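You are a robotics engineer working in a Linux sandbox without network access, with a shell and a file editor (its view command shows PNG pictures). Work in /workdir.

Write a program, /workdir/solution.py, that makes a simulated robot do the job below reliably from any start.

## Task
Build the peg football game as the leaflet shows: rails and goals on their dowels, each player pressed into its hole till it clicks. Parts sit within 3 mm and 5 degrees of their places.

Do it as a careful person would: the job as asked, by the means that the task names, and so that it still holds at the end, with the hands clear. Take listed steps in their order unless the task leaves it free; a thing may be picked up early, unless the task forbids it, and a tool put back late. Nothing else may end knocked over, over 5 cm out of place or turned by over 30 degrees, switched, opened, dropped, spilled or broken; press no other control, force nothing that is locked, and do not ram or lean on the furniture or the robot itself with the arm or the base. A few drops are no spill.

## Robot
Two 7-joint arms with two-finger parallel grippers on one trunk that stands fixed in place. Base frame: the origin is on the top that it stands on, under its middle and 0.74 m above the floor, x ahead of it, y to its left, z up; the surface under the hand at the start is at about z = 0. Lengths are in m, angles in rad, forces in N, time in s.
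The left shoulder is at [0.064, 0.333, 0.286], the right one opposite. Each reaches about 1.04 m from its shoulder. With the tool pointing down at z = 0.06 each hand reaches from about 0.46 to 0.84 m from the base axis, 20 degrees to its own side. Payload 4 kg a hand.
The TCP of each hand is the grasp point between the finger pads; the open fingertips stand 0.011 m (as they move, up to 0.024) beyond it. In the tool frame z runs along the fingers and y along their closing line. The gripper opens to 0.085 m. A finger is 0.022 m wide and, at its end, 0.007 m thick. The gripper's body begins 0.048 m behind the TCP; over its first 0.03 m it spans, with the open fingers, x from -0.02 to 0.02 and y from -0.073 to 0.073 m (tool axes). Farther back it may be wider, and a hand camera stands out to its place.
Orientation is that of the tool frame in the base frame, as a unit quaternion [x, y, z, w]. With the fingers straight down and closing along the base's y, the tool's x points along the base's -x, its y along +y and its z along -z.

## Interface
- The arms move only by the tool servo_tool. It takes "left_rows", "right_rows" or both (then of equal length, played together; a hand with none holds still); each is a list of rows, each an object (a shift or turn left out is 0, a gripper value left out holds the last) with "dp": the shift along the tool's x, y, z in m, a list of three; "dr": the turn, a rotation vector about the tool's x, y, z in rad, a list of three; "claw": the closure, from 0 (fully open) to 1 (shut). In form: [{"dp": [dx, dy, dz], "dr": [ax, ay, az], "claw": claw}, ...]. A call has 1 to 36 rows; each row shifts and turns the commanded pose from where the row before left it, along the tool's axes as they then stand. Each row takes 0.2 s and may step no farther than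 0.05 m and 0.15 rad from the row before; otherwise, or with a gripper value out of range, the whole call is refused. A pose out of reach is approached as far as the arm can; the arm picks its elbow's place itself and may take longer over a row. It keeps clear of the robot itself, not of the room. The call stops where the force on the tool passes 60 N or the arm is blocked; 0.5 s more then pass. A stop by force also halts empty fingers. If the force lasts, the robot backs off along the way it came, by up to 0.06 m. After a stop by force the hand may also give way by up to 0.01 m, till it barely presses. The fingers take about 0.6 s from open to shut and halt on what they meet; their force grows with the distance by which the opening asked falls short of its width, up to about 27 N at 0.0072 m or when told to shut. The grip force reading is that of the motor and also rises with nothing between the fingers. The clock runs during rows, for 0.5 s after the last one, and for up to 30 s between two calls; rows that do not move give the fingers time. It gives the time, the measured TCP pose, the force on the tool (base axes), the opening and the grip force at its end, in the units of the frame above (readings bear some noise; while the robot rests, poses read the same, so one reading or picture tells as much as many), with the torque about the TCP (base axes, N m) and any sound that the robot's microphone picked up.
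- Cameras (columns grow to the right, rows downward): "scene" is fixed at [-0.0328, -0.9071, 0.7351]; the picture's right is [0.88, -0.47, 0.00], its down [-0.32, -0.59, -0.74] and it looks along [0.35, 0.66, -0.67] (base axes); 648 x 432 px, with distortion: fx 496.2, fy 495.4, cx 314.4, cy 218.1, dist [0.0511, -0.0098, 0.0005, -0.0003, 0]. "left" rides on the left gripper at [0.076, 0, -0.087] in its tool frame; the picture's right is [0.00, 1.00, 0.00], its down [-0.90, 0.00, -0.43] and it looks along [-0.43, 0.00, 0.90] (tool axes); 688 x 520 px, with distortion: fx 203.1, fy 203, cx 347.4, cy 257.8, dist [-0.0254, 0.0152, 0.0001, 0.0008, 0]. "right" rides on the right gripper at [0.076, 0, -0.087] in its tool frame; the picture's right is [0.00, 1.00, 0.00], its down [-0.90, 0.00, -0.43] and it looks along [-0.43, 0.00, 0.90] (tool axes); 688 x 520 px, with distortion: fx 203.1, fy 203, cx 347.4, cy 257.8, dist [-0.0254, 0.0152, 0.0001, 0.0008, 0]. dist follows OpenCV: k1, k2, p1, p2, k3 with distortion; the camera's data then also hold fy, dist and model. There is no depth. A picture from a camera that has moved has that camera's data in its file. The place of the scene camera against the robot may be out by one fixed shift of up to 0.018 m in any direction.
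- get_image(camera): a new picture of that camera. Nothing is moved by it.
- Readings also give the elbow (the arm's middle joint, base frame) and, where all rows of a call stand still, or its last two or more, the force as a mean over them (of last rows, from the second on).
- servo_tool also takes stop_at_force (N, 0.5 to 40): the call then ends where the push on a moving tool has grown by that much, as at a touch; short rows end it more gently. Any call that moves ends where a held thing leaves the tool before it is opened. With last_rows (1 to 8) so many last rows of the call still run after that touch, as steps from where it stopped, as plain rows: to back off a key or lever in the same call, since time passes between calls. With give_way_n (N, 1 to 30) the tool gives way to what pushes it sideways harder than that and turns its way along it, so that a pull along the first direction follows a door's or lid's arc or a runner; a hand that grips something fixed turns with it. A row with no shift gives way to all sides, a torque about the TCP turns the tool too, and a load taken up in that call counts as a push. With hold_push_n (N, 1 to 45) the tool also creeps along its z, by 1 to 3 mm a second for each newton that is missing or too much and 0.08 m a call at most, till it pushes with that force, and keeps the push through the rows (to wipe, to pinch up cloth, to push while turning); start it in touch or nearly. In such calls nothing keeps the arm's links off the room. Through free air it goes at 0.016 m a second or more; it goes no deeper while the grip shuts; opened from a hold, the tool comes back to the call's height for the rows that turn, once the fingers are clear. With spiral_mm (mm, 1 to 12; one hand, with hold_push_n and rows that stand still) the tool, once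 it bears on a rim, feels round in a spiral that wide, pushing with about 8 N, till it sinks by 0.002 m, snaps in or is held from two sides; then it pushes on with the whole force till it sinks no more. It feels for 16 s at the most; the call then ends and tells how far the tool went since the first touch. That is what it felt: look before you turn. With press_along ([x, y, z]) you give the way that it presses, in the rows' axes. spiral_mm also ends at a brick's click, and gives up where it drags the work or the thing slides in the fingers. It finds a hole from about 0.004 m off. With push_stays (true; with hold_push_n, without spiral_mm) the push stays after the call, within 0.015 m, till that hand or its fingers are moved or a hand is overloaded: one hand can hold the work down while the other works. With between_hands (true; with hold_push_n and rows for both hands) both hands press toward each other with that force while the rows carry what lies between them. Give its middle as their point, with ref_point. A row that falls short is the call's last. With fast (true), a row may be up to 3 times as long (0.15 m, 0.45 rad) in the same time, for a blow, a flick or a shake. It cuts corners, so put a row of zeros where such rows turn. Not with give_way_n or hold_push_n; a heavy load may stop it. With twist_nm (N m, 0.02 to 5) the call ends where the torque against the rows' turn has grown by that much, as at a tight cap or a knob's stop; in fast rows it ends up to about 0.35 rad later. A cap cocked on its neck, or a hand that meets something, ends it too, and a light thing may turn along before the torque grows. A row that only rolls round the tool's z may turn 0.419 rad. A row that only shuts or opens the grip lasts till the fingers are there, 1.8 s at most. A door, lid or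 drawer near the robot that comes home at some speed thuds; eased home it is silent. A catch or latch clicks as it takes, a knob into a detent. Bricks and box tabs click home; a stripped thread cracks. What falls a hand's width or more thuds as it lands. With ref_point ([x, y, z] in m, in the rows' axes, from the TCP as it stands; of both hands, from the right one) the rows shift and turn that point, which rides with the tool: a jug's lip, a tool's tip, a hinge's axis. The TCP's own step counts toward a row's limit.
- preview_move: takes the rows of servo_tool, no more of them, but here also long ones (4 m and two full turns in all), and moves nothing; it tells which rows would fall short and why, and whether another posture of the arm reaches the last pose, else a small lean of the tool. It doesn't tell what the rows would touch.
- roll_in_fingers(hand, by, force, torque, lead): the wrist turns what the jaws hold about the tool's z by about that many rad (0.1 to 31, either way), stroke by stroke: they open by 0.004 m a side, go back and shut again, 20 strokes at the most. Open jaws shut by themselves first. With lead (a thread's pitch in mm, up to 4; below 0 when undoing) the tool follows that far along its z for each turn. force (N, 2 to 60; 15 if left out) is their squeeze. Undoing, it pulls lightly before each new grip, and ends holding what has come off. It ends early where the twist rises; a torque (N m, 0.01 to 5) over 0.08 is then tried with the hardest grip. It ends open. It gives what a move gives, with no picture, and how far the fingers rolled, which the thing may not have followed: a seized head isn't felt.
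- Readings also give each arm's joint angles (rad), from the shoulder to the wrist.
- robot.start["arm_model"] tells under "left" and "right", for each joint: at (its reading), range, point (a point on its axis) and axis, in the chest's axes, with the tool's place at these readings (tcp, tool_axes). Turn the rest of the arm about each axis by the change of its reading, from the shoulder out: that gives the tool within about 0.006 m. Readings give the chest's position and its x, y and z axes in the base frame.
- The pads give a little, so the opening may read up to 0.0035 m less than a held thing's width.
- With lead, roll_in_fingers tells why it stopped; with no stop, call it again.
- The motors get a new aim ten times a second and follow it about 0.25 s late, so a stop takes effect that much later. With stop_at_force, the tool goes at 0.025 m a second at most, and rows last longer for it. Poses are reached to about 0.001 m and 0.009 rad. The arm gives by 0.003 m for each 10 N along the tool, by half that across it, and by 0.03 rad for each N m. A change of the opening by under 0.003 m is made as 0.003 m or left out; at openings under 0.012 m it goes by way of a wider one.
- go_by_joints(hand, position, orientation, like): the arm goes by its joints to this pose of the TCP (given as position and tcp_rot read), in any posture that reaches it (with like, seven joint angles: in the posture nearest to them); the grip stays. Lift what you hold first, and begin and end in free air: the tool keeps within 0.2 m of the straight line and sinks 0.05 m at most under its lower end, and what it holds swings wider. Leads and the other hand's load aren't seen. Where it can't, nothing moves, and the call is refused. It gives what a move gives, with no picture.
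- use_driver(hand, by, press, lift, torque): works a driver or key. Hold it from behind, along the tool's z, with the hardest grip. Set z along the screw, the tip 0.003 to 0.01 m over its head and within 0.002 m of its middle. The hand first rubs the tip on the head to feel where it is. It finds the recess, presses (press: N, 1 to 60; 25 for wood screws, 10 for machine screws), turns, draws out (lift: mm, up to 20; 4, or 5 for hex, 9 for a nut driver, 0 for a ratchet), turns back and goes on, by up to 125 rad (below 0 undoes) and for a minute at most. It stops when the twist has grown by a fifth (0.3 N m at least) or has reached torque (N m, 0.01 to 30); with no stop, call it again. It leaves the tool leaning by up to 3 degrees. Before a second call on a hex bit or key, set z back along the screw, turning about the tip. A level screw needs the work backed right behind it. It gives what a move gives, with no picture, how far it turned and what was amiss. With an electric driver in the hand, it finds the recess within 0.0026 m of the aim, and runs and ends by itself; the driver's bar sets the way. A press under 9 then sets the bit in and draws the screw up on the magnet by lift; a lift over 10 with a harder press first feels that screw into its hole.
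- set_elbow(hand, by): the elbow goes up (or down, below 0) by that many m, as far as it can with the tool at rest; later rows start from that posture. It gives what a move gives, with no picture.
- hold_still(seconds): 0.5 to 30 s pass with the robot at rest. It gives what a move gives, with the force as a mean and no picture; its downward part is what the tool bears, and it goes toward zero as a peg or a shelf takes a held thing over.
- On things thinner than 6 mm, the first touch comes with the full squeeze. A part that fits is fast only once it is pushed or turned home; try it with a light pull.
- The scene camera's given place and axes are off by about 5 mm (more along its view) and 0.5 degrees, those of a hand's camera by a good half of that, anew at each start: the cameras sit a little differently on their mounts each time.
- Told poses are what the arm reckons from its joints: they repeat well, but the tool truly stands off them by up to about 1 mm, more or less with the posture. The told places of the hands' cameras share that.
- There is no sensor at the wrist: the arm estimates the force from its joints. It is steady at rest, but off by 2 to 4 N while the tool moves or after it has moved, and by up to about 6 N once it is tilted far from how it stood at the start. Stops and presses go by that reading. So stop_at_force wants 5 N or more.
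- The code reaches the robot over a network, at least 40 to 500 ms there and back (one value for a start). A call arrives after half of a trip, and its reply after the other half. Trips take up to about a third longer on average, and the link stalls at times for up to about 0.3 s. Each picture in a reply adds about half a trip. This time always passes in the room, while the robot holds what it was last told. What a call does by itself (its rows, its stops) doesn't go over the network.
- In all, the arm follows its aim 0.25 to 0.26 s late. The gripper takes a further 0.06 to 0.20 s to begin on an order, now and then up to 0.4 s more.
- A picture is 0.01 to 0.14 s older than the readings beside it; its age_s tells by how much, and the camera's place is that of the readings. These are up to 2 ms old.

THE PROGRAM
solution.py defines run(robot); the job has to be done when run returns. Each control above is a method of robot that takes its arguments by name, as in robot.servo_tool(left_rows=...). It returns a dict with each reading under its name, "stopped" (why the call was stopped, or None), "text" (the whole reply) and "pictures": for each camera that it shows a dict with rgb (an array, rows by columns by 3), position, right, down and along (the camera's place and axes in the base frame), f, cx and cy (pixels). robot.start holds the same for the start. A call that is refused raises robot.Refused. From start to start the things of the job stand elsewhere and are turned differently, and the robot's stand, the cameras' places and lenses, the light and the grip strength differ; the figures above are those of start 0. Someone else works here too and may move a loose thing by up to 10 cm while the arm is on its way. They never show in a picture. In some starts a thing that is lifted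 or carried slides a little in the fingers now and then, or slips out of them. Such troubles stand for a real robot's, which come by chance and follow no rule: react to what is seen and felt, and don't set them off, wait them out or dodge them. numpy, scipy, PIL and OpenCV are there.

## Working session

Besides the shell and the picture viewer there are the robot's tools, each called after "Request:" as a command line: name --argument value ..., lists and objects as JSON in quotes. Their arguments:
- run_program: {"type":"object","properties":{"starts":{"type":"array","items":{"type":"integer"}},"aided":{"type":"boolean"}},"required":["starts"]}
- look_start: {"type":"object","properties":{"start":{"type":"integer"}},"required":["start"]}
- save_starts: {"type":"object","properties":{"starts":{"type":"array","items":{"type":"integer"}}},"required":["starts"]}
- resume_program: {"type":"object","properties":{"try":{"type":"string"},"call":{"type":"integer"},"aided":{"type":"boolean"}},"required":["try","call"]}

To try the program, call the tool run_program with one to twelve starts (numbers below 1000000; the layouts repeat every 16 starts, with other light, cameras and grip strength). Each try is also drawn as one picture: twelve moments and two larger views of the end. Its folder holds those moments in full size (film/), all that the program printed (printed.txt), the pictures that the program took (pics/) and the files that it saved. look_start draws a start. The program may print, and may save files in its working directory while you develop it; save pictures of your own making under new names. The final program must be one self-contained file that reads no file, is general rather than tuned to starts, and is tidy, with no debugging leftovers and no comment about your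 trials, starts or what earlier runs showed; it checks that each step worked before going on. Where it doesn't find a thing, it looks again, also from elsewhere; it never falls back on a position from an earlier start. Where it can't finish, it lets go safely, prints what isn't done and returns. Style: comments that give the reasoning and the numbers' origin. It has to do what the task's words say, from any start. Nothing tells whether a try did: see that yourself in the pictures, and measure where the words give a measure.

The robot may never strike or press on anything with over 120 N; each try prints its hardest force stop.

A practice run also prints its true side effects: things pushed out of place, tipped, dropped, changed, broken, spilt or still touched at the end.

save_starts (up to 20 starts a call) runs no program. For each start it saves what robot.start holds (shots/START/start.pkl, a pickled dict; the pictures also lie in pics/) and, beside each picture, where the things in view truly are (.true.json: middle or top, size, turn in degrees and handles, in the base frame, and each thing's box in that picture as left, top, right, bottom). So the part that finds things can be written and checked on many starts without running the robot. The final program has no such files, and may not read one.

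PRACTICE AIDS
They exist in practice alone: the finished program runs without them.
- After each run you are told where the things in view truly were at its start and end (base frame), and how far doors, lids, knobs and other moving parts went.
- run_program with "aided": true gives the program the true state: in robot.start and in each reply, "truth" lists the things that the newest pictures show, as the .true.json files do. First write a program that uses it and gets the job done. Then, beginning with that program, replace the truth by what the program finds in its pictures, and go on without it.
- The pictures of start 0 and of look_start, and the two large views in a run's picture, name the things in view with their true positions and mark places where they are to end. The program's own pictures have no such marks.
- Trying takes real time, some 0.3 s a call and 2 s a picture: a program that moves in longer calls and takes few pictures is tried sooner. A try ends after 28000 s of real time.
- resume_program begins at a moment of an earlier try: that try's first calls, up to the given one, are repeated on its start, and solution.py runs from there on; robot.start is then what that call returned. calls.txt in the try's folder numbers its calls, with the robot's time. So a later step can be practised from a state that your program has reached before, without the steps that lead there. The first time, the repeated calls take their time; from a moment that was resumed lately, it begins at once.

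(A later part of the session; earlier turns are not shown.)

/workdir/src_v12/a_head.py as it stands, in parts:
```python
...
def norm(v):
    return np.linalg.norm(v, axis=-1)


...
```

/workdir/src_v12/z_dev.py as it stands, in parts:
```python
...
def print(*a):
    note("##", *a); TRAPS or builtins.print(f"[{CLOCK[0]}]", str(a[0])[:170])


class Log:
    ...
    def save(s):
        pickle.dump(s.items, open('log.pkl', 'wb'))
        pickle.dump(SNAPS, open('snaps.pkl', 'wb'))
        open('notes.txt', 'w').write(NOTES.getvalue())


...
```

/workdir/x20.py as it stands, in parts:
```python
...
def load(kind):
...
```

View /workdir/m040_0.png

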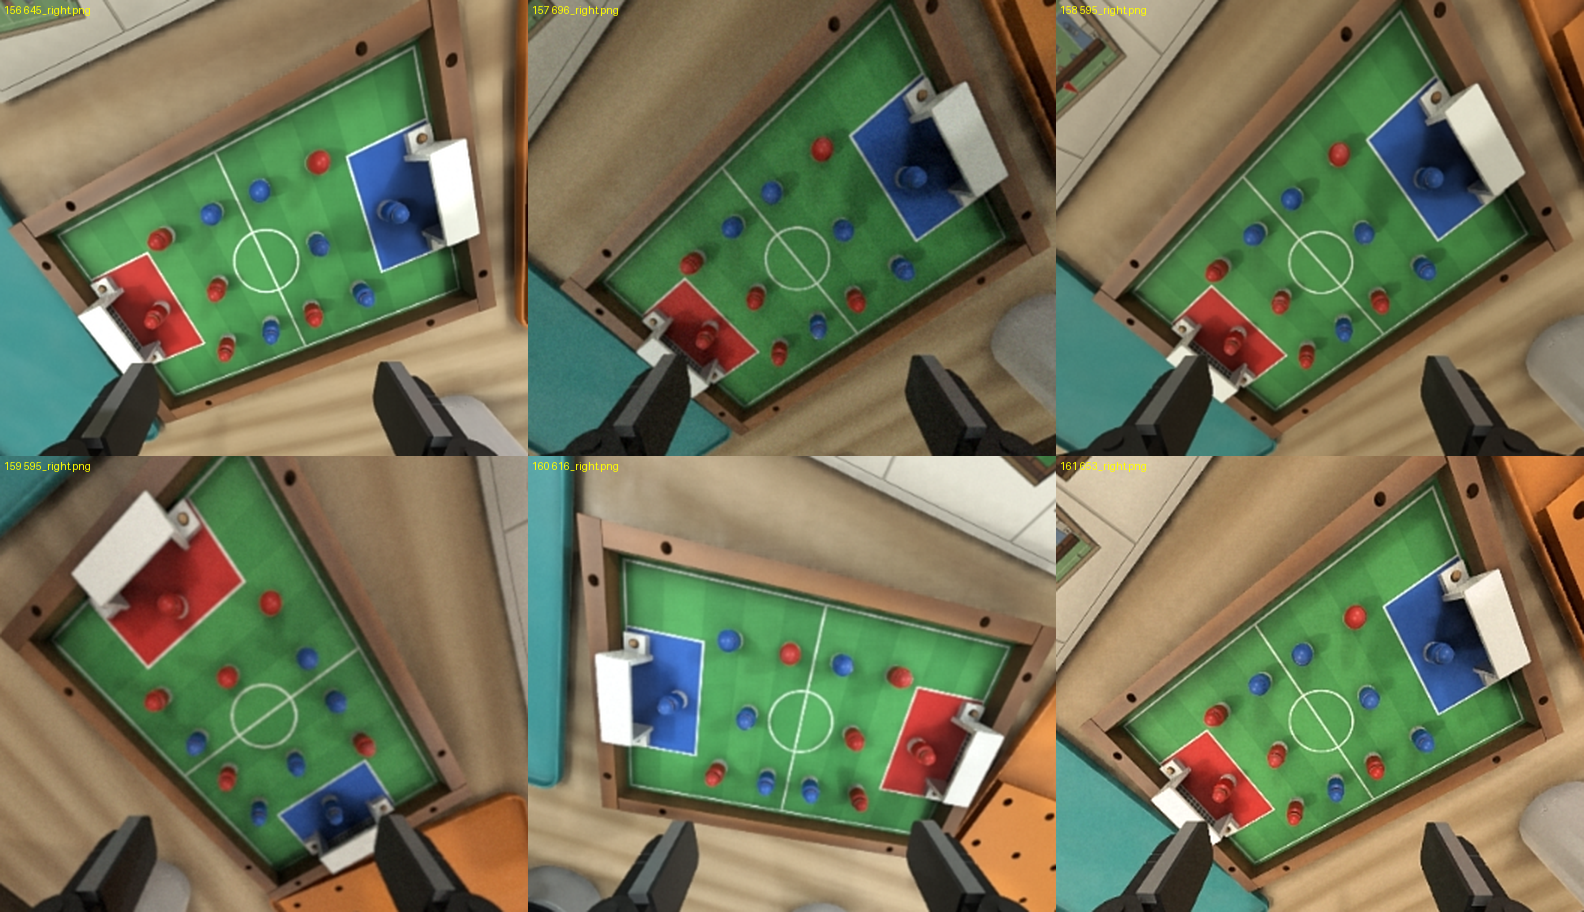

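View /workdir/m040_1.png

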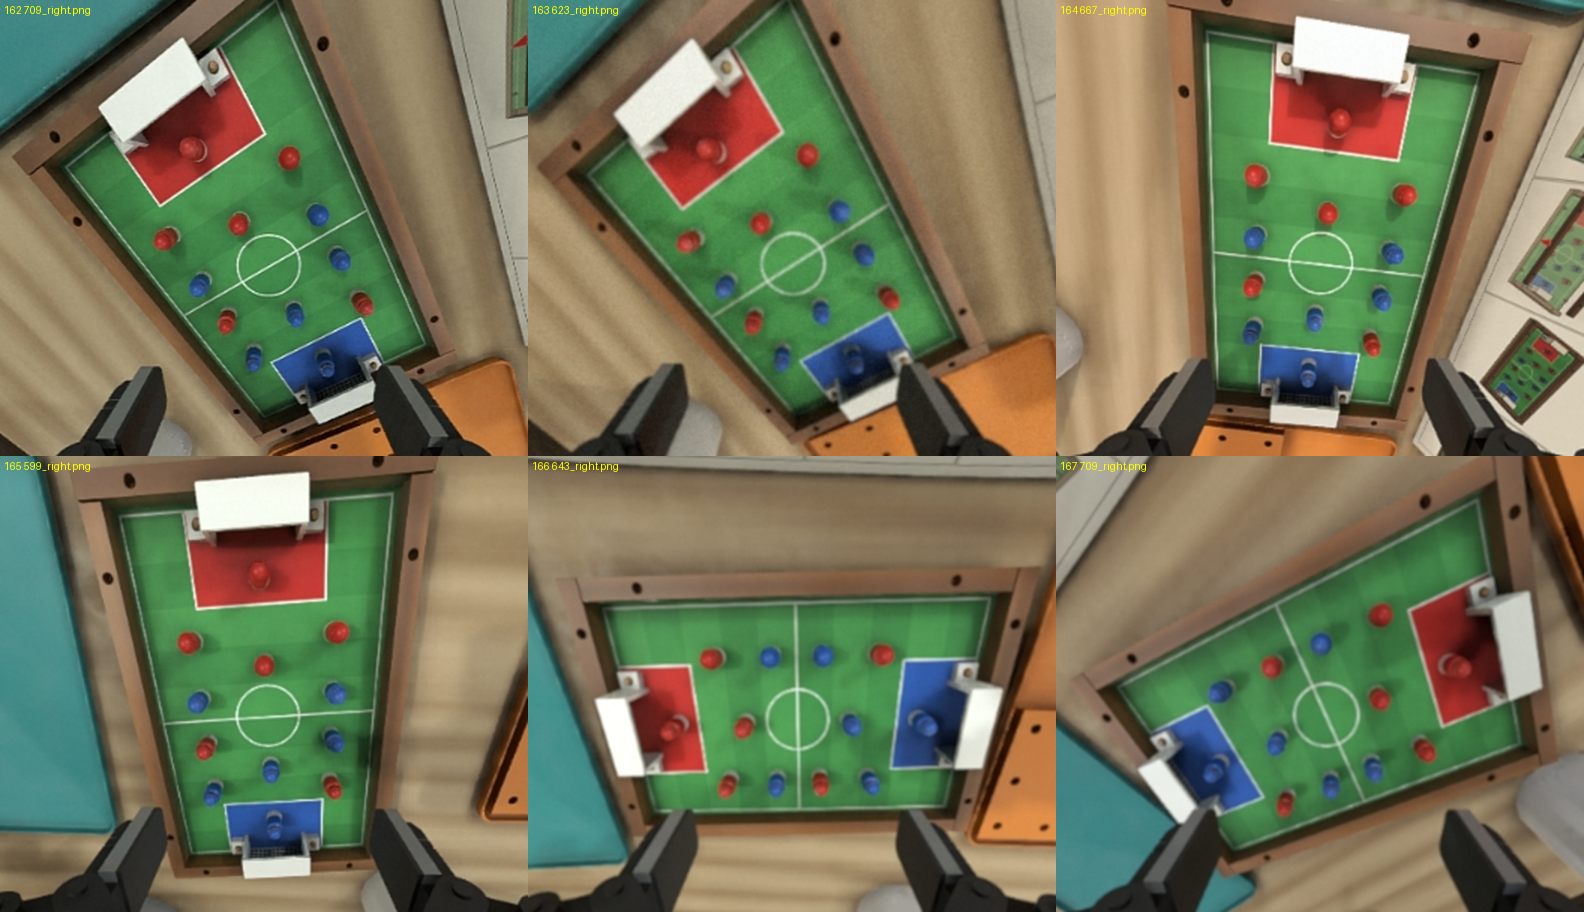

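```bash
cd /workdir && sed -n 1,75p solution.py && grep -n -i "leaflet\|ring" solution.py | head -40
```

```text
"""Builds the peg football game: red players, blue players, goals, end rails, side rails.

Every part goes through the same cycle: find it with a hand camera, pick the hand and grip that
reach both the part and its place, measure part and board in one picture just over the place,
feel it in, press it home and look whether it sits. Lengths are in m, angles in rad, forces in N.
"""
import collections
import copy
import itertools

import cv2
import numpy as np
from scipy.optimize import least_squares
from scipy.spatial.transform import Rotation

MM = 0.001
UP = np.array([0.0, 0.0, 1.0])
DOWN = np.diag([1.0, -1.0, -1.0, 1.0])             # turns a frame so that its z points down

# ------------------------------------------------------------------------------------------------
# The game. Sizes are measured on close pictures of the parts. The board's frame lies in the middle
# of its top, x toward the blue end.
# ------------------------------------------------------------------------------------------------
BOARD_HALF = np.array([165, 110]) * MM
BOARD_TOP = 22 * MM                                # over the table
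TRAY_FLOOR, TRAY_RIM = 4 * MM, 14 * MM
TRAYS = {"orange": (208, 295), "teal": (220, 320)}         # their sizes in mm
RACK_TOP = 15 * MM                                 # the block in which the players stand
RACK_RIM = 17 * MM                                 # it reaches this far beyond the outer ones
PITCH_HALF = np.array([147.6, 92.7]) * MM          # middles of the white lines
BOX_FRONT, BOX_HALF, CIRCLE = 88 * MM, 49.2 * MM, 27.3 * MM
ENGAGE = 10 * MM                                   # length of a player's peg and of a dowel

# The leaflet's steps 2 to 6 in their order, places as in its view from above: part, x and y in mm,
# turn. A goal's own x points to its net, which faces away from the pitch.
STEPS = [
    ("red player", [(-105, 0, 0), (-65, 55, 0), (-45, 0, 0), (-65, -55, 0), (20, -55, 0), (65, 55, 0)]),
    ("blue player", [(105, 0, 0), (65, -55, 0), (45, 0, 0), (20, 55, 0), (-20, 55, 0), (-20, -55, 0)]),
    ("goal", [(-137.5, 0, np.pi), (137.5, 0, 0)]),
    ("end rail", [(-158, 0, np.pi / 2), (158, 0, np.pi / 2)]),
    ("side rail", [(0, -103, 0), (0, 103, 0)]),
]

# ------------------------------------------------------------------------------------------------
# The hand (from the robot's data sheet; the fingertips' reach from touching the board)
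# ------------------------------------------------------------------------------------------------
FULL_GAP = 85.2 * MM
FINGER_HALF = 11 * MM


def tip_reach(gap):
    """How far the fingertips stand beyond the TCP: the linkage draws them back as they open."""
    return np.interp(gap / MM, [0, 15, 32, 50, 65, 76, 85], [22.8, 22.8, 22.0, 20.1, 17.1, 14.0, 10.0]) * MM


def hand_boxes(gap, stroke=0.0):
    """The hand as boxes (low and high corner, tool axes): the body, and each finger's pad with its
    `stroke` inward, backing and linkage. Their sizes are read off their outline in the hand's picture."""
    g, tip = gap / 2, tip_reach(gap)
    boxes = [((-0.022, -0.075, -0.08), (0.022, 0.075, -0.046))]
    for inner, outer, half, back, front in ((-0.0004 - stroke, 0.009, 0.0118, -0.02, tip + 0.0007),
                                            (0.003, 0.017, 0.012, -0.02, tip - 0.01),
                                            (-0.002, 0.045, 0.02, -0.05, tip - 0.036)):
        boxes += [((-half, g + inner, back), (half, g + outer, front)),
                  ((-half, -g - outer, back), (half, -g - inner, front))]
    return np.array(boxes)


class Trouble(Exception):
    """A step did not work out; the caller looks again and starts it anew."""


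# ------------------------------------------------------------------------------------------------
# Poses are 4 x 4 matrices
# ------------------------------------------------------------------------------------------------
34:# The leaflet's steps 2 to 6 in their order, places as in its view from above: part, x and y in mm,
357:            # Cauchy weights shut out shadows and foreign edges. Neighbouring points err alike, so
747:    """Whether two pictures show a part at a pose. A print on the leaflet fits in one at most, and
997:        """Brings points that ride on the tool to where the goal has them. Each aim is met with a
1033:        """The arm is unloaded first, or it would spring down as the fingers open."""
1170:    half sizes), the parts (as balls), the mast at the origin, and the leaflet's stand, which leans
1986:    def bring(self, goal, level=CARRY_LEVEL):
1995:        self.bring(arm.raised(T @ inv(part.held), CARRY_LEVEL))
2012:        self.bring(self.level(meeting), level=meeting[2, 3])
2059:        self.bring(arm.raised(shifted(self.scene.board @ seat @ inv(part.held), out), CARRY_LEVEL))
2156:        """Brings the hands and the knowledge of the scene in order after a step that went wrong."""
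2187:        """Brings a part to a place, or one stop nearer to it."""
2243:        """The leaflet's steps in their order. The next one begins only when all before it is whole."""
```

```bash
cd /workdir && ls | head -150 && ls shots | head -40
```

```text
ba1.py
ba2.py
ba3.py
base.py
build.py
cache
cam.py
cases.py
col.py
e1.py
e2.py
e3.py
e4.py
e5.py
e60.py
e61.py
e62.py
e63.py
e64.py
e65.py
ed.py
endchk.py
ev.py
exp.py
ff.py
final_030.py.txt
final_039.py.txt
g1.py
keep
kin.py
lg.py
log.py
m040_0.png
m040_1.png
mkprobe.py
mkprobe2.py
mkprobe3.py
mkprobe5.py
mkprobe6.py
nt2.py
nts.py
o1.txt
o2.txt
oor.py
pics
pl.py
pm.py
pp.py
rp.py
runs
shots
slip.py
solution.py
src
src_v10
src_v11
src_v12
src_v2
src_v3
src_v4
src_v5
src_v6
src_v7
src_v8
src_v9
st.py
start0
t1.py
t10.py
t11.py
t12.py
t13.py
t14.py
t15.py
t16.py
t17.py
t18.py
t2.py
t3.py
t4.py
t5.py
t6.py
t7.py
t8.py
t9.py
t_find.py
t_kin.py
t_plan.py
tr.py
truth.py
v
x1.py
x10.py
x11.py
x12.py
x13.py
x14.py
x15.py
x16.py
x17.py
x18.py
x19.py
x2.py
x20.py
x21.py
x22.py
x23.py
x24.py
x25.py
x26.py
x27.py
x28.py
x29.py
x3.py
x30.py
x31.py
x32.py
x33.py
x34.py
x35.py
x36.py
x37.py
x38.py
x39.py
x4.py
x40.py
x41.py
x42.py
x5.py
x6.py
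x7.py
x8.py
x9.py
0
1
10
11
12
13
14
15
2
3
4
5
6
7
8
9
```

```bash
cd /workdir && ls v | grep -i -E "leaf|lf" | head -20; ls keep | head -30; ls shots/0 shots/0/pics; python3 -c "
import json,glob
for f in sorted(glob.glob('shots/0/pics/*.true.json'))[:3]:
    d=json.load(open(f)); print(f); print(json.dumps(d)[:1500])
"
```

```text
011_start18
011_start19
011_start21
011_start23
011_start25
011_start27
011_start28
011_start30
015_start40
015_start41
015_start43
015_start45
015_start46
015_start47
015_start48
016_start0
016_start1
016_start10
016_start11
016_start13
016_start2
016_start3
016_start4
016_start5
016_start6
016_start7
016_start9
017_start0
017_start1
017_start12
shots/0:
pics
start.pkl

shots/0/pics:
000_left.json
000_left.png
000_left.true.json
000_right.json
000_right.png
000_right.true.json
000_scene.json
000_scene.png
000_scene.true.json
shots/0/pics/000_left.true.json
{"time_s": 0.0, "things": [{"name": "football board", "centre": [0.323, -0.206, 0.016], "size": [0.33, 0.22, 0.032], "yaw": 98.0, "tilt": 0, "foot_top_z": [0.0, 0.032], "box": [153, 89, 360, 243]}, {"name": "long side rail", "centre": [0.33, 0.182, 0.014], "size": [0.301, 0.014, 0.02], "yaw": 0.0, "tilt": 0, "foot_top_z": [0.004, 0.024], "box": [446, 81, 501, 255]}, {"name": "short end rail", "centre": [0.33, 0.085, 0.014], "size": [0.22, 0.014, 0.02], "yaw": 0.0, "tilt": 0, "foot_top_z": [0.004, 0.024], "box": [406, 112, 435, 237]}, {"name": "goal", "centre": [0.377, -0.51, 0.024], "size": [0.022, 0.092, 0.04], "yaw": 0.0, "tilt": 0, "foot_top_z": [0.004, 0.044], "box": [87, 199, 152, 215]}, {"name": "long side rail", "centre": [0.33, 0.134, 0.014], "size": [0.301, 0.014, 0.02], "yaw": 0.0, "tilt": 0, "foot_top_z": [0.004, 0.024], "box": [425, 81, 470, 255]}, {"name": "short end rail",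 "centre": [0.33, 0.033, 0.014], "size": [0.22, 0.014, 0.02], "yaw": 0.0, "tilt": 0, "foot_top_z": [0.004, 0.024], "box": [383, 112, 403, 237]}, {"name": "goal", "centre": [0.437, -0.51, 0.024], "size": [0.022, 0.092, 0.04], "yaw": 0.0, "tilt": 0, "foot_top_z": [0.004, 0.044], "box": [104, 228, 163, 244]}, {"name": "red player", "centre": [0.315, -0.588, 0.026], "size": [0.015, 0.015, 0.043], "yaw": -90.0, "tilt": 0, "foot_top_z": [0.005, 0.047], "box": [30, 166, 67, 177]}, {"name": "red player", "centre": [0.26, -0.588, 0.026], "size": [0.015, 0.015, 0.043], "yaw": -90.0, "tilt": 0, "foot_top_
shots/0/pics/000_right.true.json
{"time_s": 0.0, "things": [{"name": "football board", "centre": [0.323, -0.206, 0.016], "size": [0.33, 0.22, 0.032], "yaw": 98.0, "tilt": 0, "foot_top_z": [0.0, 0.032], "box": [459, -63, 776, 201]}, {"name": "long side rail", "centre": [0.33, 0.182, 0.014], "size": [0.301, 0.014, 0.02], "yaw": 0.0, "tilt": 0, "foot_top_z": [0.004, 0.024]}, {"name": "short end rail", "centre": [0.33, 0.085, 0.014], "size": [0.22, 0.014, 0.02], "yaw": 0.0, "tilt": 0, "foot_top_z": [0.004, 0.024]}, {"name": "goal", "centre": [0.377, -0.51, 0.024], "size": [0.022, 0.092, 0.04], "yaw": 0.0, "tilt": 0, "foot_top_z": [0.004, 0.044], "box": [334, 133, 398, 154]}, {"name": "long side rail", "centre": [0.33, 0.134, 0.014], "size": [0.301, 0.014, 0.02], "yaw": 0.0, "tilt": 0, "foot_top_z": [0.004, 0.024]}, {"name": "short end rail", "centre": [0.33, 0.033, 0.014], "size": [0.22, 0.014, 0.02], "yaw": 0.0, "tilt": 0, "foot_top_z": [0.004, 0.024]}, {"name": "goal", "centre": [0.437, -0.51, 0.024], "size": [0.022, 0.092, 0.04], "yaw": 0.0, "tilt": 0, "foot_top_z": [0.004, 0.044], "box": [335, 180, 394, 199]}, {"name": "red player", "centre": [0.315, -0.588, 0.026], "size": [0.015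, 0.015, 0.043], "yaw": -90.0, "tilt": 0, "foot_top_z": [0.005, 0.047], "box": [298, 76, 314, 97]}, {"name": "red player", "centre": [0.26, -0.588, 0.026], "size": [0.015, 0.015, 0.043], "yaw": -90.0, "tilt": 0, "foot_top_z": [0.005, 0.047], "box": [293, 5, 311, 39]}, {"name": "red player", "centre": [0.205, -0.536, 0.026], "size": 
shots/0/pics/000_scene.true.json
{"time_s": 0.0, "things": [{"name": "football board", "centre": [0.323, -0.206, 0.016], "size": [0.33, 0.22, 0.032], "yaw": 98.0, "tilt": 0, "foot_top_z": [0.0, 0.032], "box": [224, 168, 398, 300]}, {"name": "long side rail", "centre": [0.33, 0.182, 0.014], "size": [0.301, 0.014, 0.02], "yaw": 0.0, "tilt": 0, "foot_top_z": [0.004, 0.024], "box": [238, 120, 295, 144]}, {"name": "short end rail", "centre": [0.33, 0.085, 0.014], "size": [0.22, 0.014, 0.02], "yaw": 0.0, "tilt": 0, "foot_top_z": [0.004, 0.024], "box": [230, 140, 297, 169]}, {"name": "goal", "centre": [0.377, -0.51, 0.024], "size": [0.022, 0.092, 0.04], "yaw": 0.0, "tilt": 0, "foot_top_z": [0.004, 0.044], "box": [392, 292, 431, 342]}, {"name": "long side rail", "centre": [0.33, 0.134, 0.014], "size": [0.301, 0.014, 0.02], "yaw": 0.0, "tilt": 0, "foot_top_z": [0.004, 0.024], "box": [234, 128, 302, 156]}, {"name": "short end rail", "centre": [0.33, 0.033, 0.014], "size": [0.22, 0.014, 0.02], "yaw": 0.0, "tilt": 0, "foot_top_z": [0.004, 0.024], "box": [227, 150, 306, 183]}, {"name": "goal", "centre": [0.437, -0.51, 0.024], "size": [0.022, 0.092, 0.04], "yaw": 0.0, "tilt": 0, "foot_top_z": [0.004, 0.044], "box": [419, 281, 459, 329]}, {"name": "red player", "centre": [0.315, -0.588, 0.026], "size": [0.015, 0.015, 0.043], "yaw": -90.0, "tilt": 0, "foot_top_z": [0.005, 0.047], "box": [405, 353, 416, 371]}, {"name": "red player", "centre": [0.26, -0.588, 0.026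], "size": [0.015, 0.015, 0.043], "yaw": -90.0, "tilt": 0, "foo
```

View /workdir/runs/040_start164/film.png

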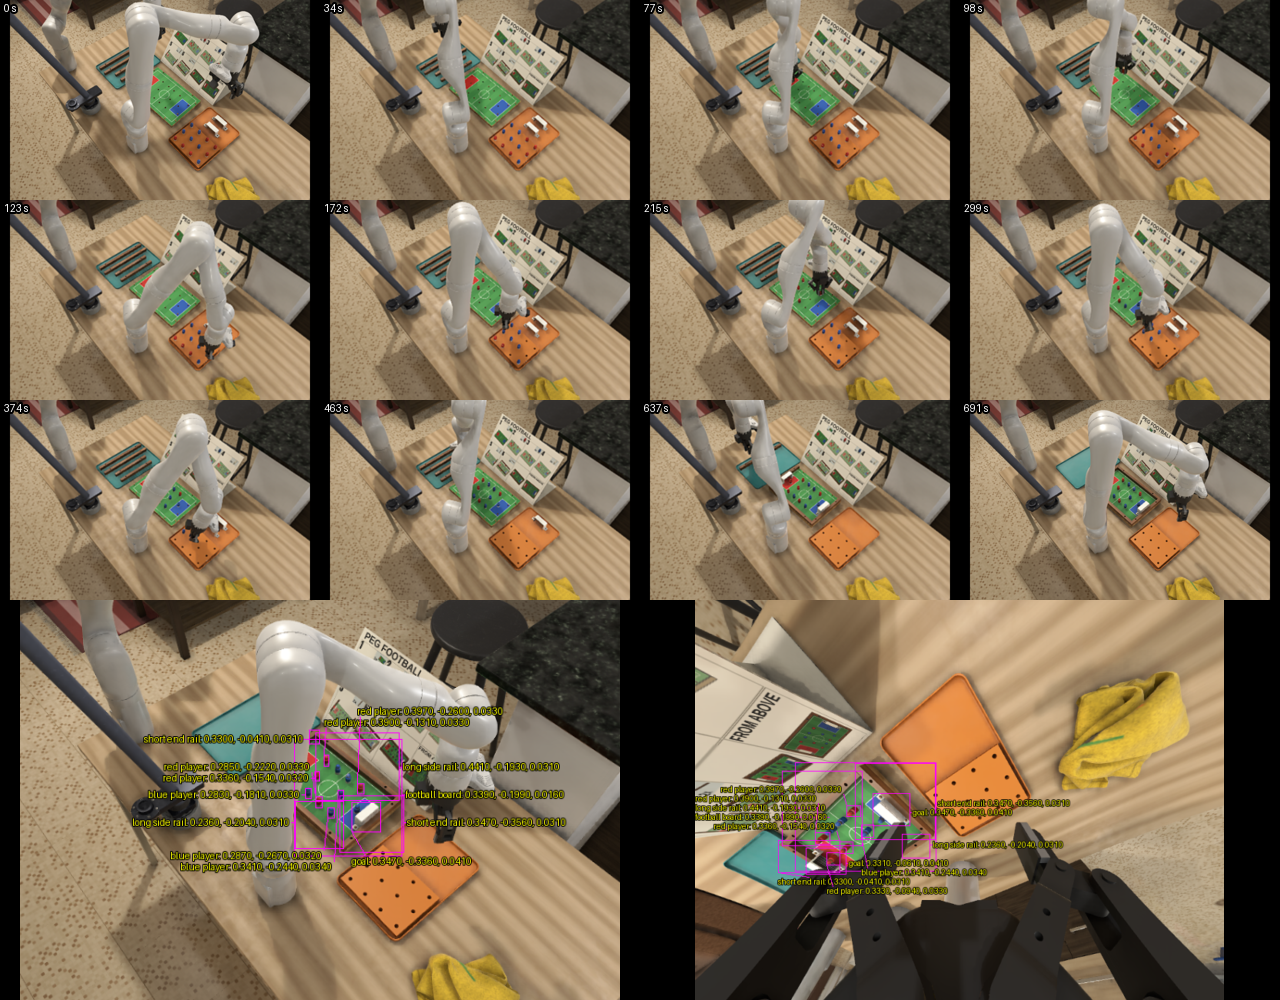

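```bash
cd /workdir && python3 -c "
import json,glob
for s in range(16):
    d=json.load(open(f'shots/{s}/pics/000_scene.true.json'))
    print(s,[(t['name'],t['centre'],t['size'],t['yaw']) for t in d['things'] if not any(k in t['name'] for k in ('player','rail','goal','tray'))], [k for k in d if k not in('things','time_s')])
"; ls runs | cut -c1-3 | uniq -c | tail -40; ls runs/040_start164/pics/*.png | wc -l; ls v | head -40; cat runs/040_start164/pics/000_left.json
```

```text
0 [('football board', [0.323, -0.206, 0.016], [0.33, 0.22, 0.032], 98.0)] []
1 [('football board', [0.316, -0.202, 0.016], [0.33, 0.22, 0.032], -97.0)] []
2 [('football board', [0.304, -0.194, 0.016], [0.33, 0.22, 0.032], -89.0)] []
3 [('football board', [0.283, -0.214, 0.016], [0.33, 0.22, 0.032], -87.0)] []
4 [('football board', [0.339, -0.199, 0.016], [0.33, 0.22, 0.032], -87.0)] []
5 [('football board', [0.295, -0.162, 0.016], [0.33, 0.22, 0.032], -176.0)] []
6 [('football board', [0.326, -0.203, 0.016], [0.33, 0.22, 0.032], -89.0)] []
7 [('football board', [0.287, -0.199, 0.016], [0.33, 0.22, 0.032], 77.0)] []
8 [('football board', [0.297, -0.198, 0.016], [0.33, 0.22, 0.032], -85.0)] []
9 [('football board', [0.282, -0.153, 0.016], [0.33, 0.22, 0.032], 172.0)] []
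10 [('football board', [0.256, 0.038, 0.016], [0.33, 0.22, 0.032], -2.0)] []
11 [('football board', [0.261, 0.076, 0.016], [0.33, 0.22, 0.032], -179.0)] []
12 [('football board', [0.333, -0.191, 0.016], [0.33, 0.22, 0.032], -85.0)] []
13 [('football board', [0.287, -0.194, 0.016], [0.33, 0.22, 0.032], -92.0)] []
14 [('football board', [0.313, -0.191, 0.016], [0.33, 0.22, 0.032], -89.0)] []
15 [('football board', [0.288, -0.208, 0.016], [0.33, 0.22, 0.032], -83.0)] []
      1 002
      1 003
      1 004
      1 005
      1 006
      1 007
      1 008
      1 009
      2 010
      8 011
      1 012
      1 013
     12 014
     12 015
     12 016
      8 017
     12 018
     12 019
      1 020
      1 021
      1 022
      9 023
     12 024
     12 025
      1 026
      1 027
      1 028
     12 029
     12 030
      1 031
      1 032
      1 033
      1 034
      8 035
      8 036
      6 037
      6 038
     12 039
     12 040
118
S.npy
a.png
acc.pkl
b.png
end039.png
fac.npy
goal.png
he0.npy
left0.png
left1.png
left2.png
left3.png
o1.txt
o2.txt
p1.txt
p2.txt
player.png
rail.png
right0.png
right1.png
right2.png
right3.png
scene0.png
scene1.png
scene2.png
scene3.png
side.txt
t13g.txt
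t13p.txt
t13r.txt
t17a.txt
{"position": [0.2932, -0.0724, 0.4396], "right": [-0.0007, 1.0, 0.0009], "down": [0.9029, 0.0003, 0.4299], "along": [0.4299, 0.0011, -0.9029], "f": 203.1, "cx": 347.4, "cy": 257.8, "fy": 203.0, "dist": [-0.0254, 0.0152, 0.0001, 0.0008, 0], "model": "radial", "age_s": 0.019}
```

```bash
cd /workdir && python3 - <<'E'
import glob
from PIL import Image, ImageDraw
fs=sorted(glob.glob('runs/040_start164/pics/*.png'),key=lambda p:int(p.split('/')[-1].split('_')[0]))
fs=fs[:14]+fs[-10:]
M=Image.new('RGB',(344*5,260*5))
for i,f in enumerate(fs):
    im=Image.open(f).convert('RGB').resize((344,260))
    ImageDraw.Draw(im).text((4,4),f.split('/')[-1],fill=(255,255,0))
    M.paste(im,((i%5)*344,(i//5)*260))
M.save('v/lfm.png')
E
```

```text
(no output)
```

View /workdir/v/lfm.png

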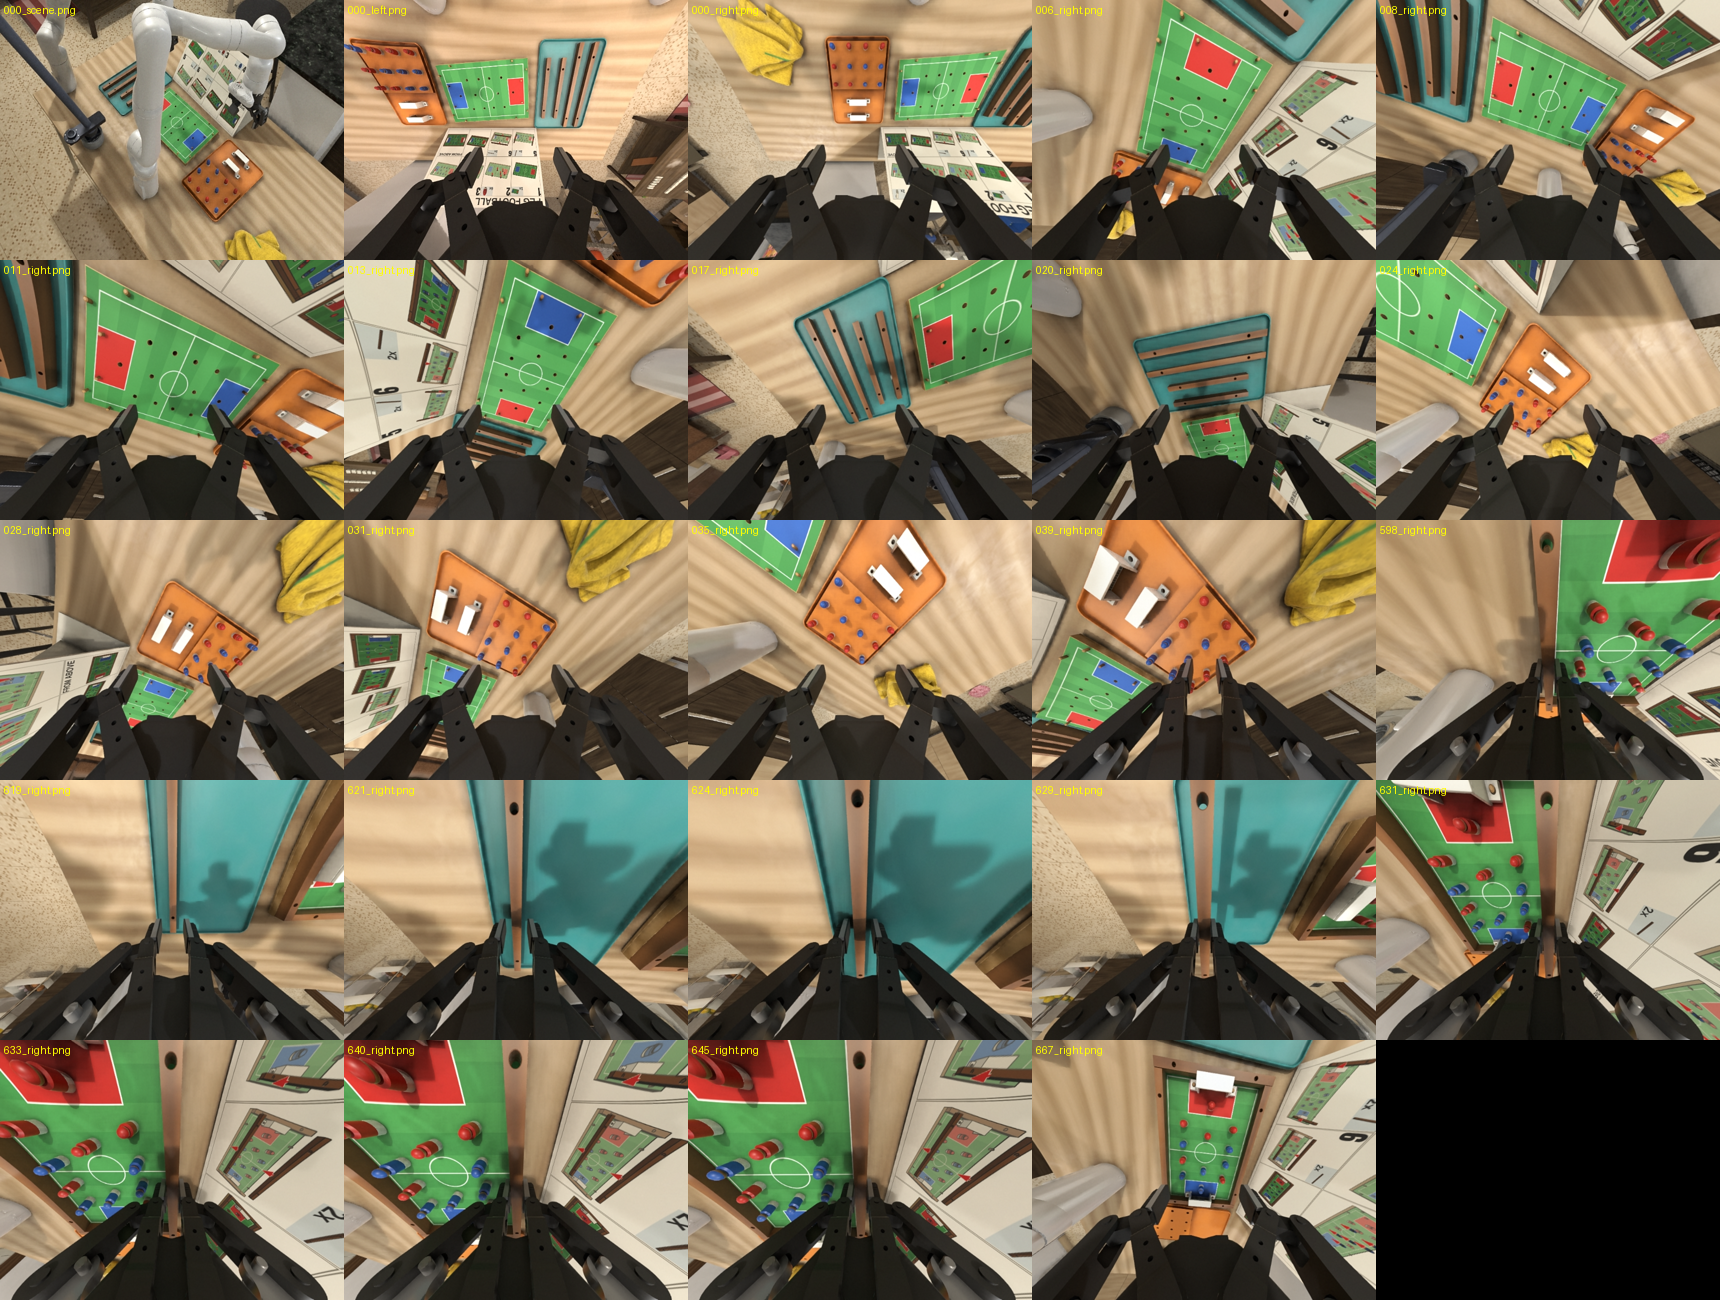

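```bash
cd /workdir && cat > lfchk.py <<'E'
import glob,cv2,numpy as np,pickle
from multiprocessing import Pool
def cands(f):
    im=cv2.imread(f); 
    if im is None: return []
    hsv=cv2.cvtColor(cv2.GaussianBlur(im,(3,3),0),cv2.COLOR_BGR2HSV)
    out=[]
    for st,vt in ((75,85),(90,60),(65,110)):
        paper=(hsv[...,1]<st)&(hsv[...,2]>vt)
        m=cv2.morphologyEx((~paper).astype(np.uint8),cv2.MORPH_OPEN,np.ones((3,3),np.uint8))
        cs,_=cv2.findContours(m,cv2.RETR_LIST,cv2.CHAIN_APPROX_NONE)
        for c in cs:
            a=cv2.contourArea(c)
            if not 1500<a<40000: continue
            x,y,w,h=cv2.boundingRect(c)
            if x<2 or y<2 or x+w>im.shape[1]-2 or y+h>im.shape[0]-2: continue
            hull=cv2.convexHull(c); q=cv2.approxPolyDP(hull,0.03*cv2.arcLength(hull,True),True)
            if len(q)!=4 or not 0.93<cv2.contourArea(q)/a<1.05: continue
            q=q[:,0].astype(np.float32)
            if cv2.contourArea(q,True)<0: q=q[::-1]
            for r in range(4):
                qq=np.roll(q,r,0).copy()
                w_=cv2.warpPerspective(im,cv2.getPerspectiveTransform(qq,np.float32([[0,0],[330,0],[330,220],[0,220]])),(330,220),flags=cv2.INTER_CUBIC)
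                L=w_[75:145,45:70].reshape(-1,3).mean(0); R=w_[75:145,260:285].reshape(-1,3).mean(0); G=w_[30:190,100:230].reshape(-1,3).mean(0)
                if L[2]>1.3*L[1] and R[0]>1.15*R[2] and G[1]>1.15*G[2]:
                    s=np.linalg.norm(qq-np.roll(qq,1,0),axis=1)
                    out.append((a/s.max(),f,w_))
    return out
if __name__=='__main__':
    res={}
    with Pool(8) as p:
        for d in sorted(glob.glob('runs/039_start*')+glob.glob('runs/040_start*')+glob.glob('runs/030_start*')+glob.glob('runs/029_start*')):
            s=int(d.split('start')[1])
            res[s]=sorted(sum(p.map(cands,glob.glob(d+'/pics/*t.png')),[]),key=lambda t:-t[0])[:12]
            print(s,s%16,[round(t[0]) for t in res[s][:5]])
    pickle.dump(res,open('v/lf.pkl','wb'))
E
python3 lfchk.py && python3 - <<'E'
import pickle,cv2,numpy as np
res=pickle.load(open('/workdir/v/lf.pkl','rb'))
M=np.zeros((225*6,335*4,3),np.uint8)
for i,s in enumerate(range(144,168)):
    if res.get(s):
        w=res[s][0][2].astype(np.float32); w=np.clip(w*110/np.median(w[...,1]),0,255).astype(np.uint8)
    else: w=np.zeros((220,330,3),np.uint8)
    cv2.putText(w,f'{s} L{s%16}',(4,14),0,0.5,(0,255,255),1)
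    M[(i//4)*225:(i//4)*225+220,(i%4)*335:(i%4)*335+330]=w
cv2.imwrite('/workdir/v/lfall.png',M)
E
```

```text
120 8 [73, 70, 63, 63, 63]
121 9 [133, 93, 91, 60, 57]
122 10 [140, 136, 132, 132, 128]
123 11 [139, 134, 133, 132, 132]
124 12 [130, 70, 67, 67, 66]
125 13 [134, 124, 73, 72, 72]
126 14 [147, 138, 138, 136, 130]
127 15 [129, 114, 65, 65, 64]
128 0 [145, 133, 103, 95, 95]
129 1 [119, 82, 82, 81, 72]
130 2 [116, 66, 65, 62, 52]
131 3 [143, 70, 70, 68, 65]
132 4 [133, 133, 80, 79, 75]
133 5 [126, 71, 70, 53, 51]
134 6 [131, 80, 78, 76, 76]
135 7 [133, 129, 127, 72, 72]
136 8 [142, 138, 131, 57, 42]
137 9 [137, 136, 134, 127, 127]
138 10 [80, 78, 71, 59, 56]
139 11 [136, 134, 52, 50, 50]
140 12 [143, 131, 118, 67, 66]
141 13 [141, 137, 132, 70, 70]
142 14 [132, 129, 82, 81, 80]
143 15 [143, 131, 130, 67, 67]
144 0 [130, 88, 87, 85, 83]
145 1 [135, 134, 129, 116, 94]
146 2 [132, 132, 125, 66, 66]
147 3 [138, 136, 67, 66, 65]
148 4 [141, 134, 133, 131, 127]
149 5 [141, 141, 132, 132, 56]
150 6 [135, 131, 131, 81, 81]
151 7 [141, 136, 134, 124, 71]
152 8 [130, 73, 71, 67, 64]
153 9 [96, 91, 62, 61, 53]
154 10 [142, 133, 132, 126, 124]
155 11 [136, 133, 131, 70, 70]
156 12 [133, 125, 74, 74, 70]
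157 13 [144, 83, 79, 73, 71]
158 14 [133, 64, 64, 63, 63]
159 15 [144, 134, 133, 133, 111]
160 0 [107, 90, 89, 82, 73]
161 1 [97, 96, 96, 70, 68]
162 2 [144, 66, 66, 65, 64]
163 3 [73, 71, 66, 63, 61]
164 4 [132, 89, 89, 88, 79]
165 5 [133, 71, 70, 54, 53]
166 6 [131, 77, 76, 76, 74]
167 7 [140, 137, 76, 75, 74]
```

View /workdir/v/lfall.png

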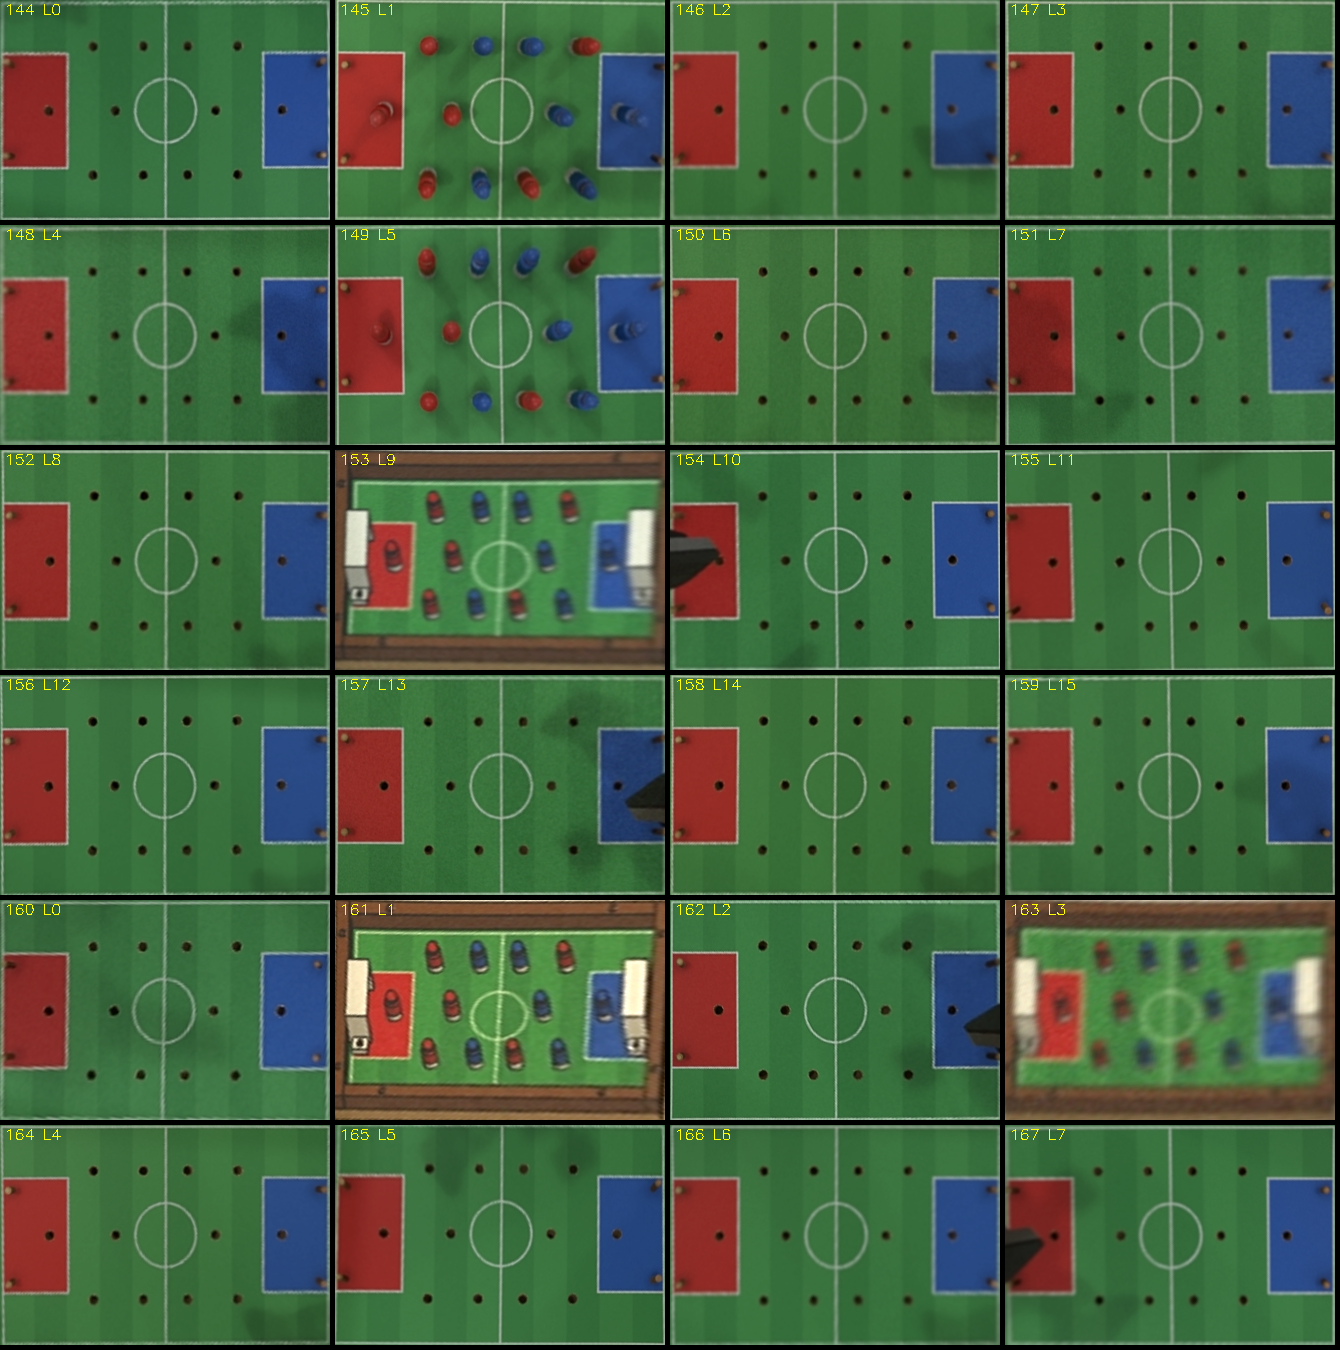

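```bash
cd /workdir && python3 - <<'E'
import pickle,cv2,numpy as np
res=pickle.load(open('/workdir/v/lf.pkl','rb'))
M=np.zeros((225*6,335*4,3),np.uint8)
def framed(w):
    t=w[4:12,60:270].reshape(-1,3).mean(0); b=w[-12:-4,60:270].reshape(-1,3).mean(0)
    return t[2]>t[1] and b[2]>b[1]
for i,s in enumerate(range(144,168)):
    c=[t for t in res.get(s,[]) if framed(t[2])]
    if c:
        w=c[0][2].astype(np.float32); w=np.clip(w*130/np.median(w[...,1]),0,255).astype(np.uint8)
    else: w=np.zeros((220,330,3),np.uint8)
    cv2.putText(w,f'{s} L{s%16}',(4,14),0,0.5,(0,255,255),1)
    M[(i//4)*225:(i//4)*225+220,(i%4)*335:(i%4)*335+330]=w
cv2.imwrite('/workdir/v/lfall2.png',M)
E
md5sum solution.py
```

```text
82ebee68255a83ae34fb2e31ccaffe06  solution.py
```

View /workdir/v/lfall2.png

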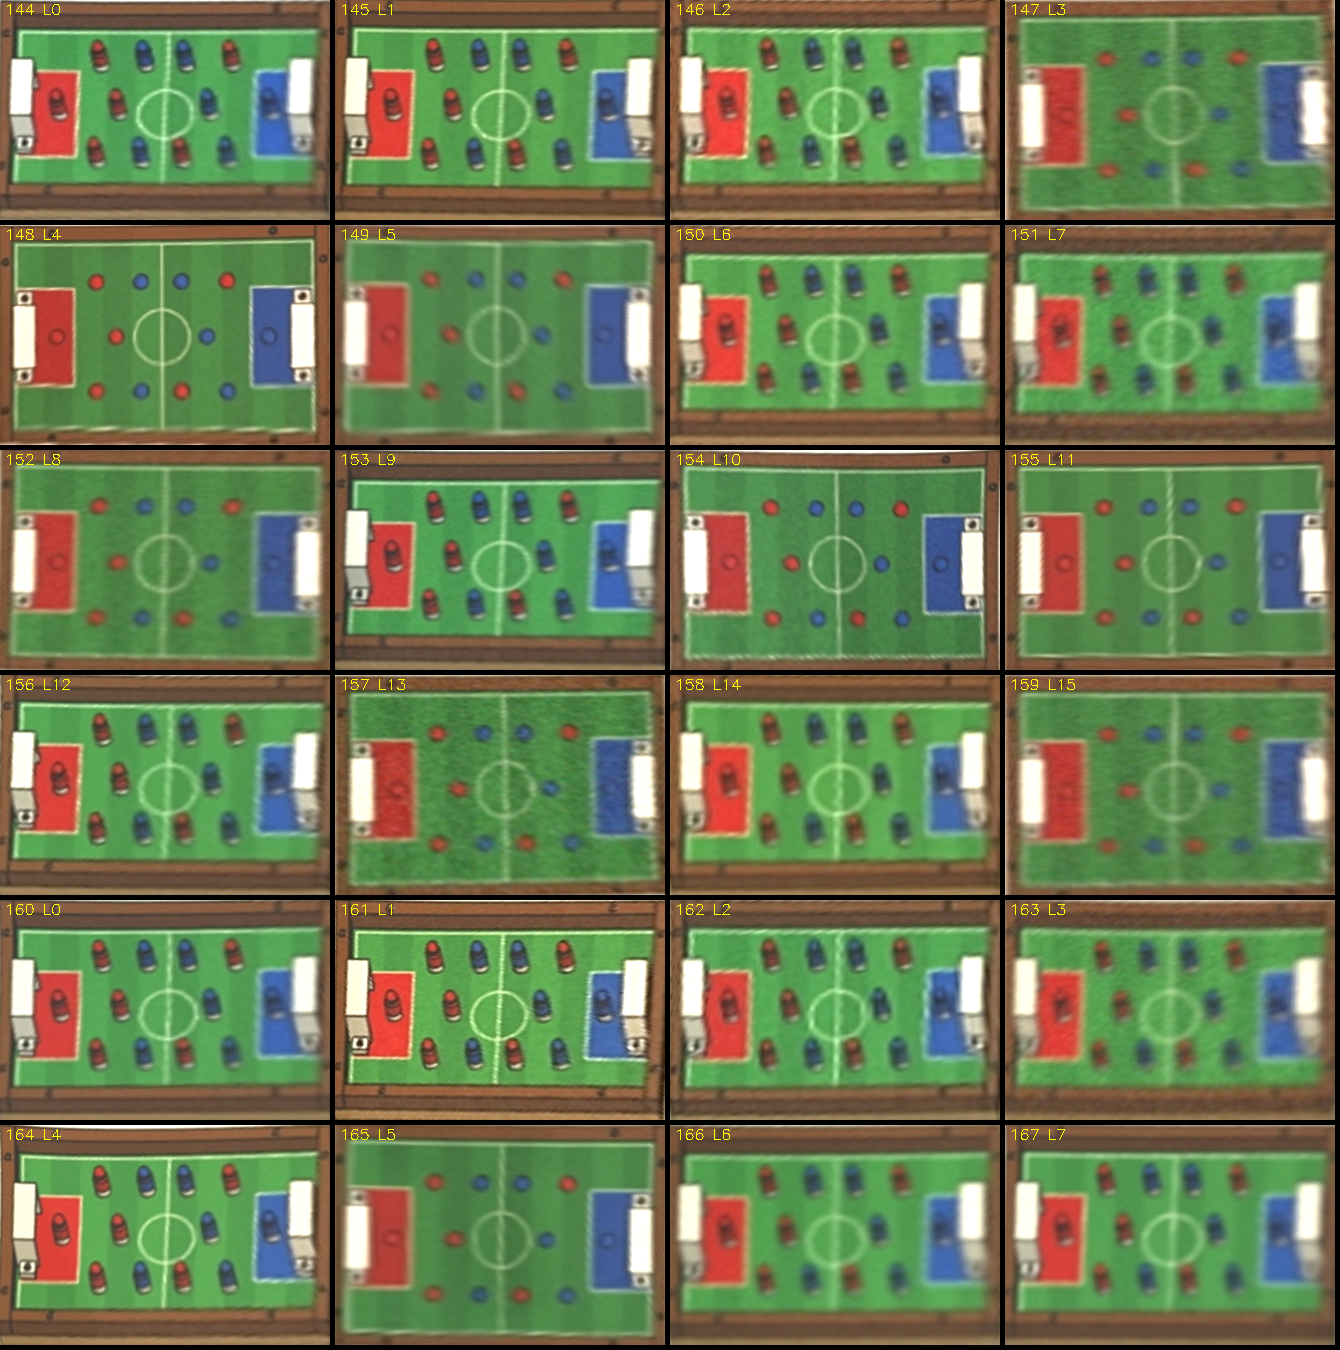

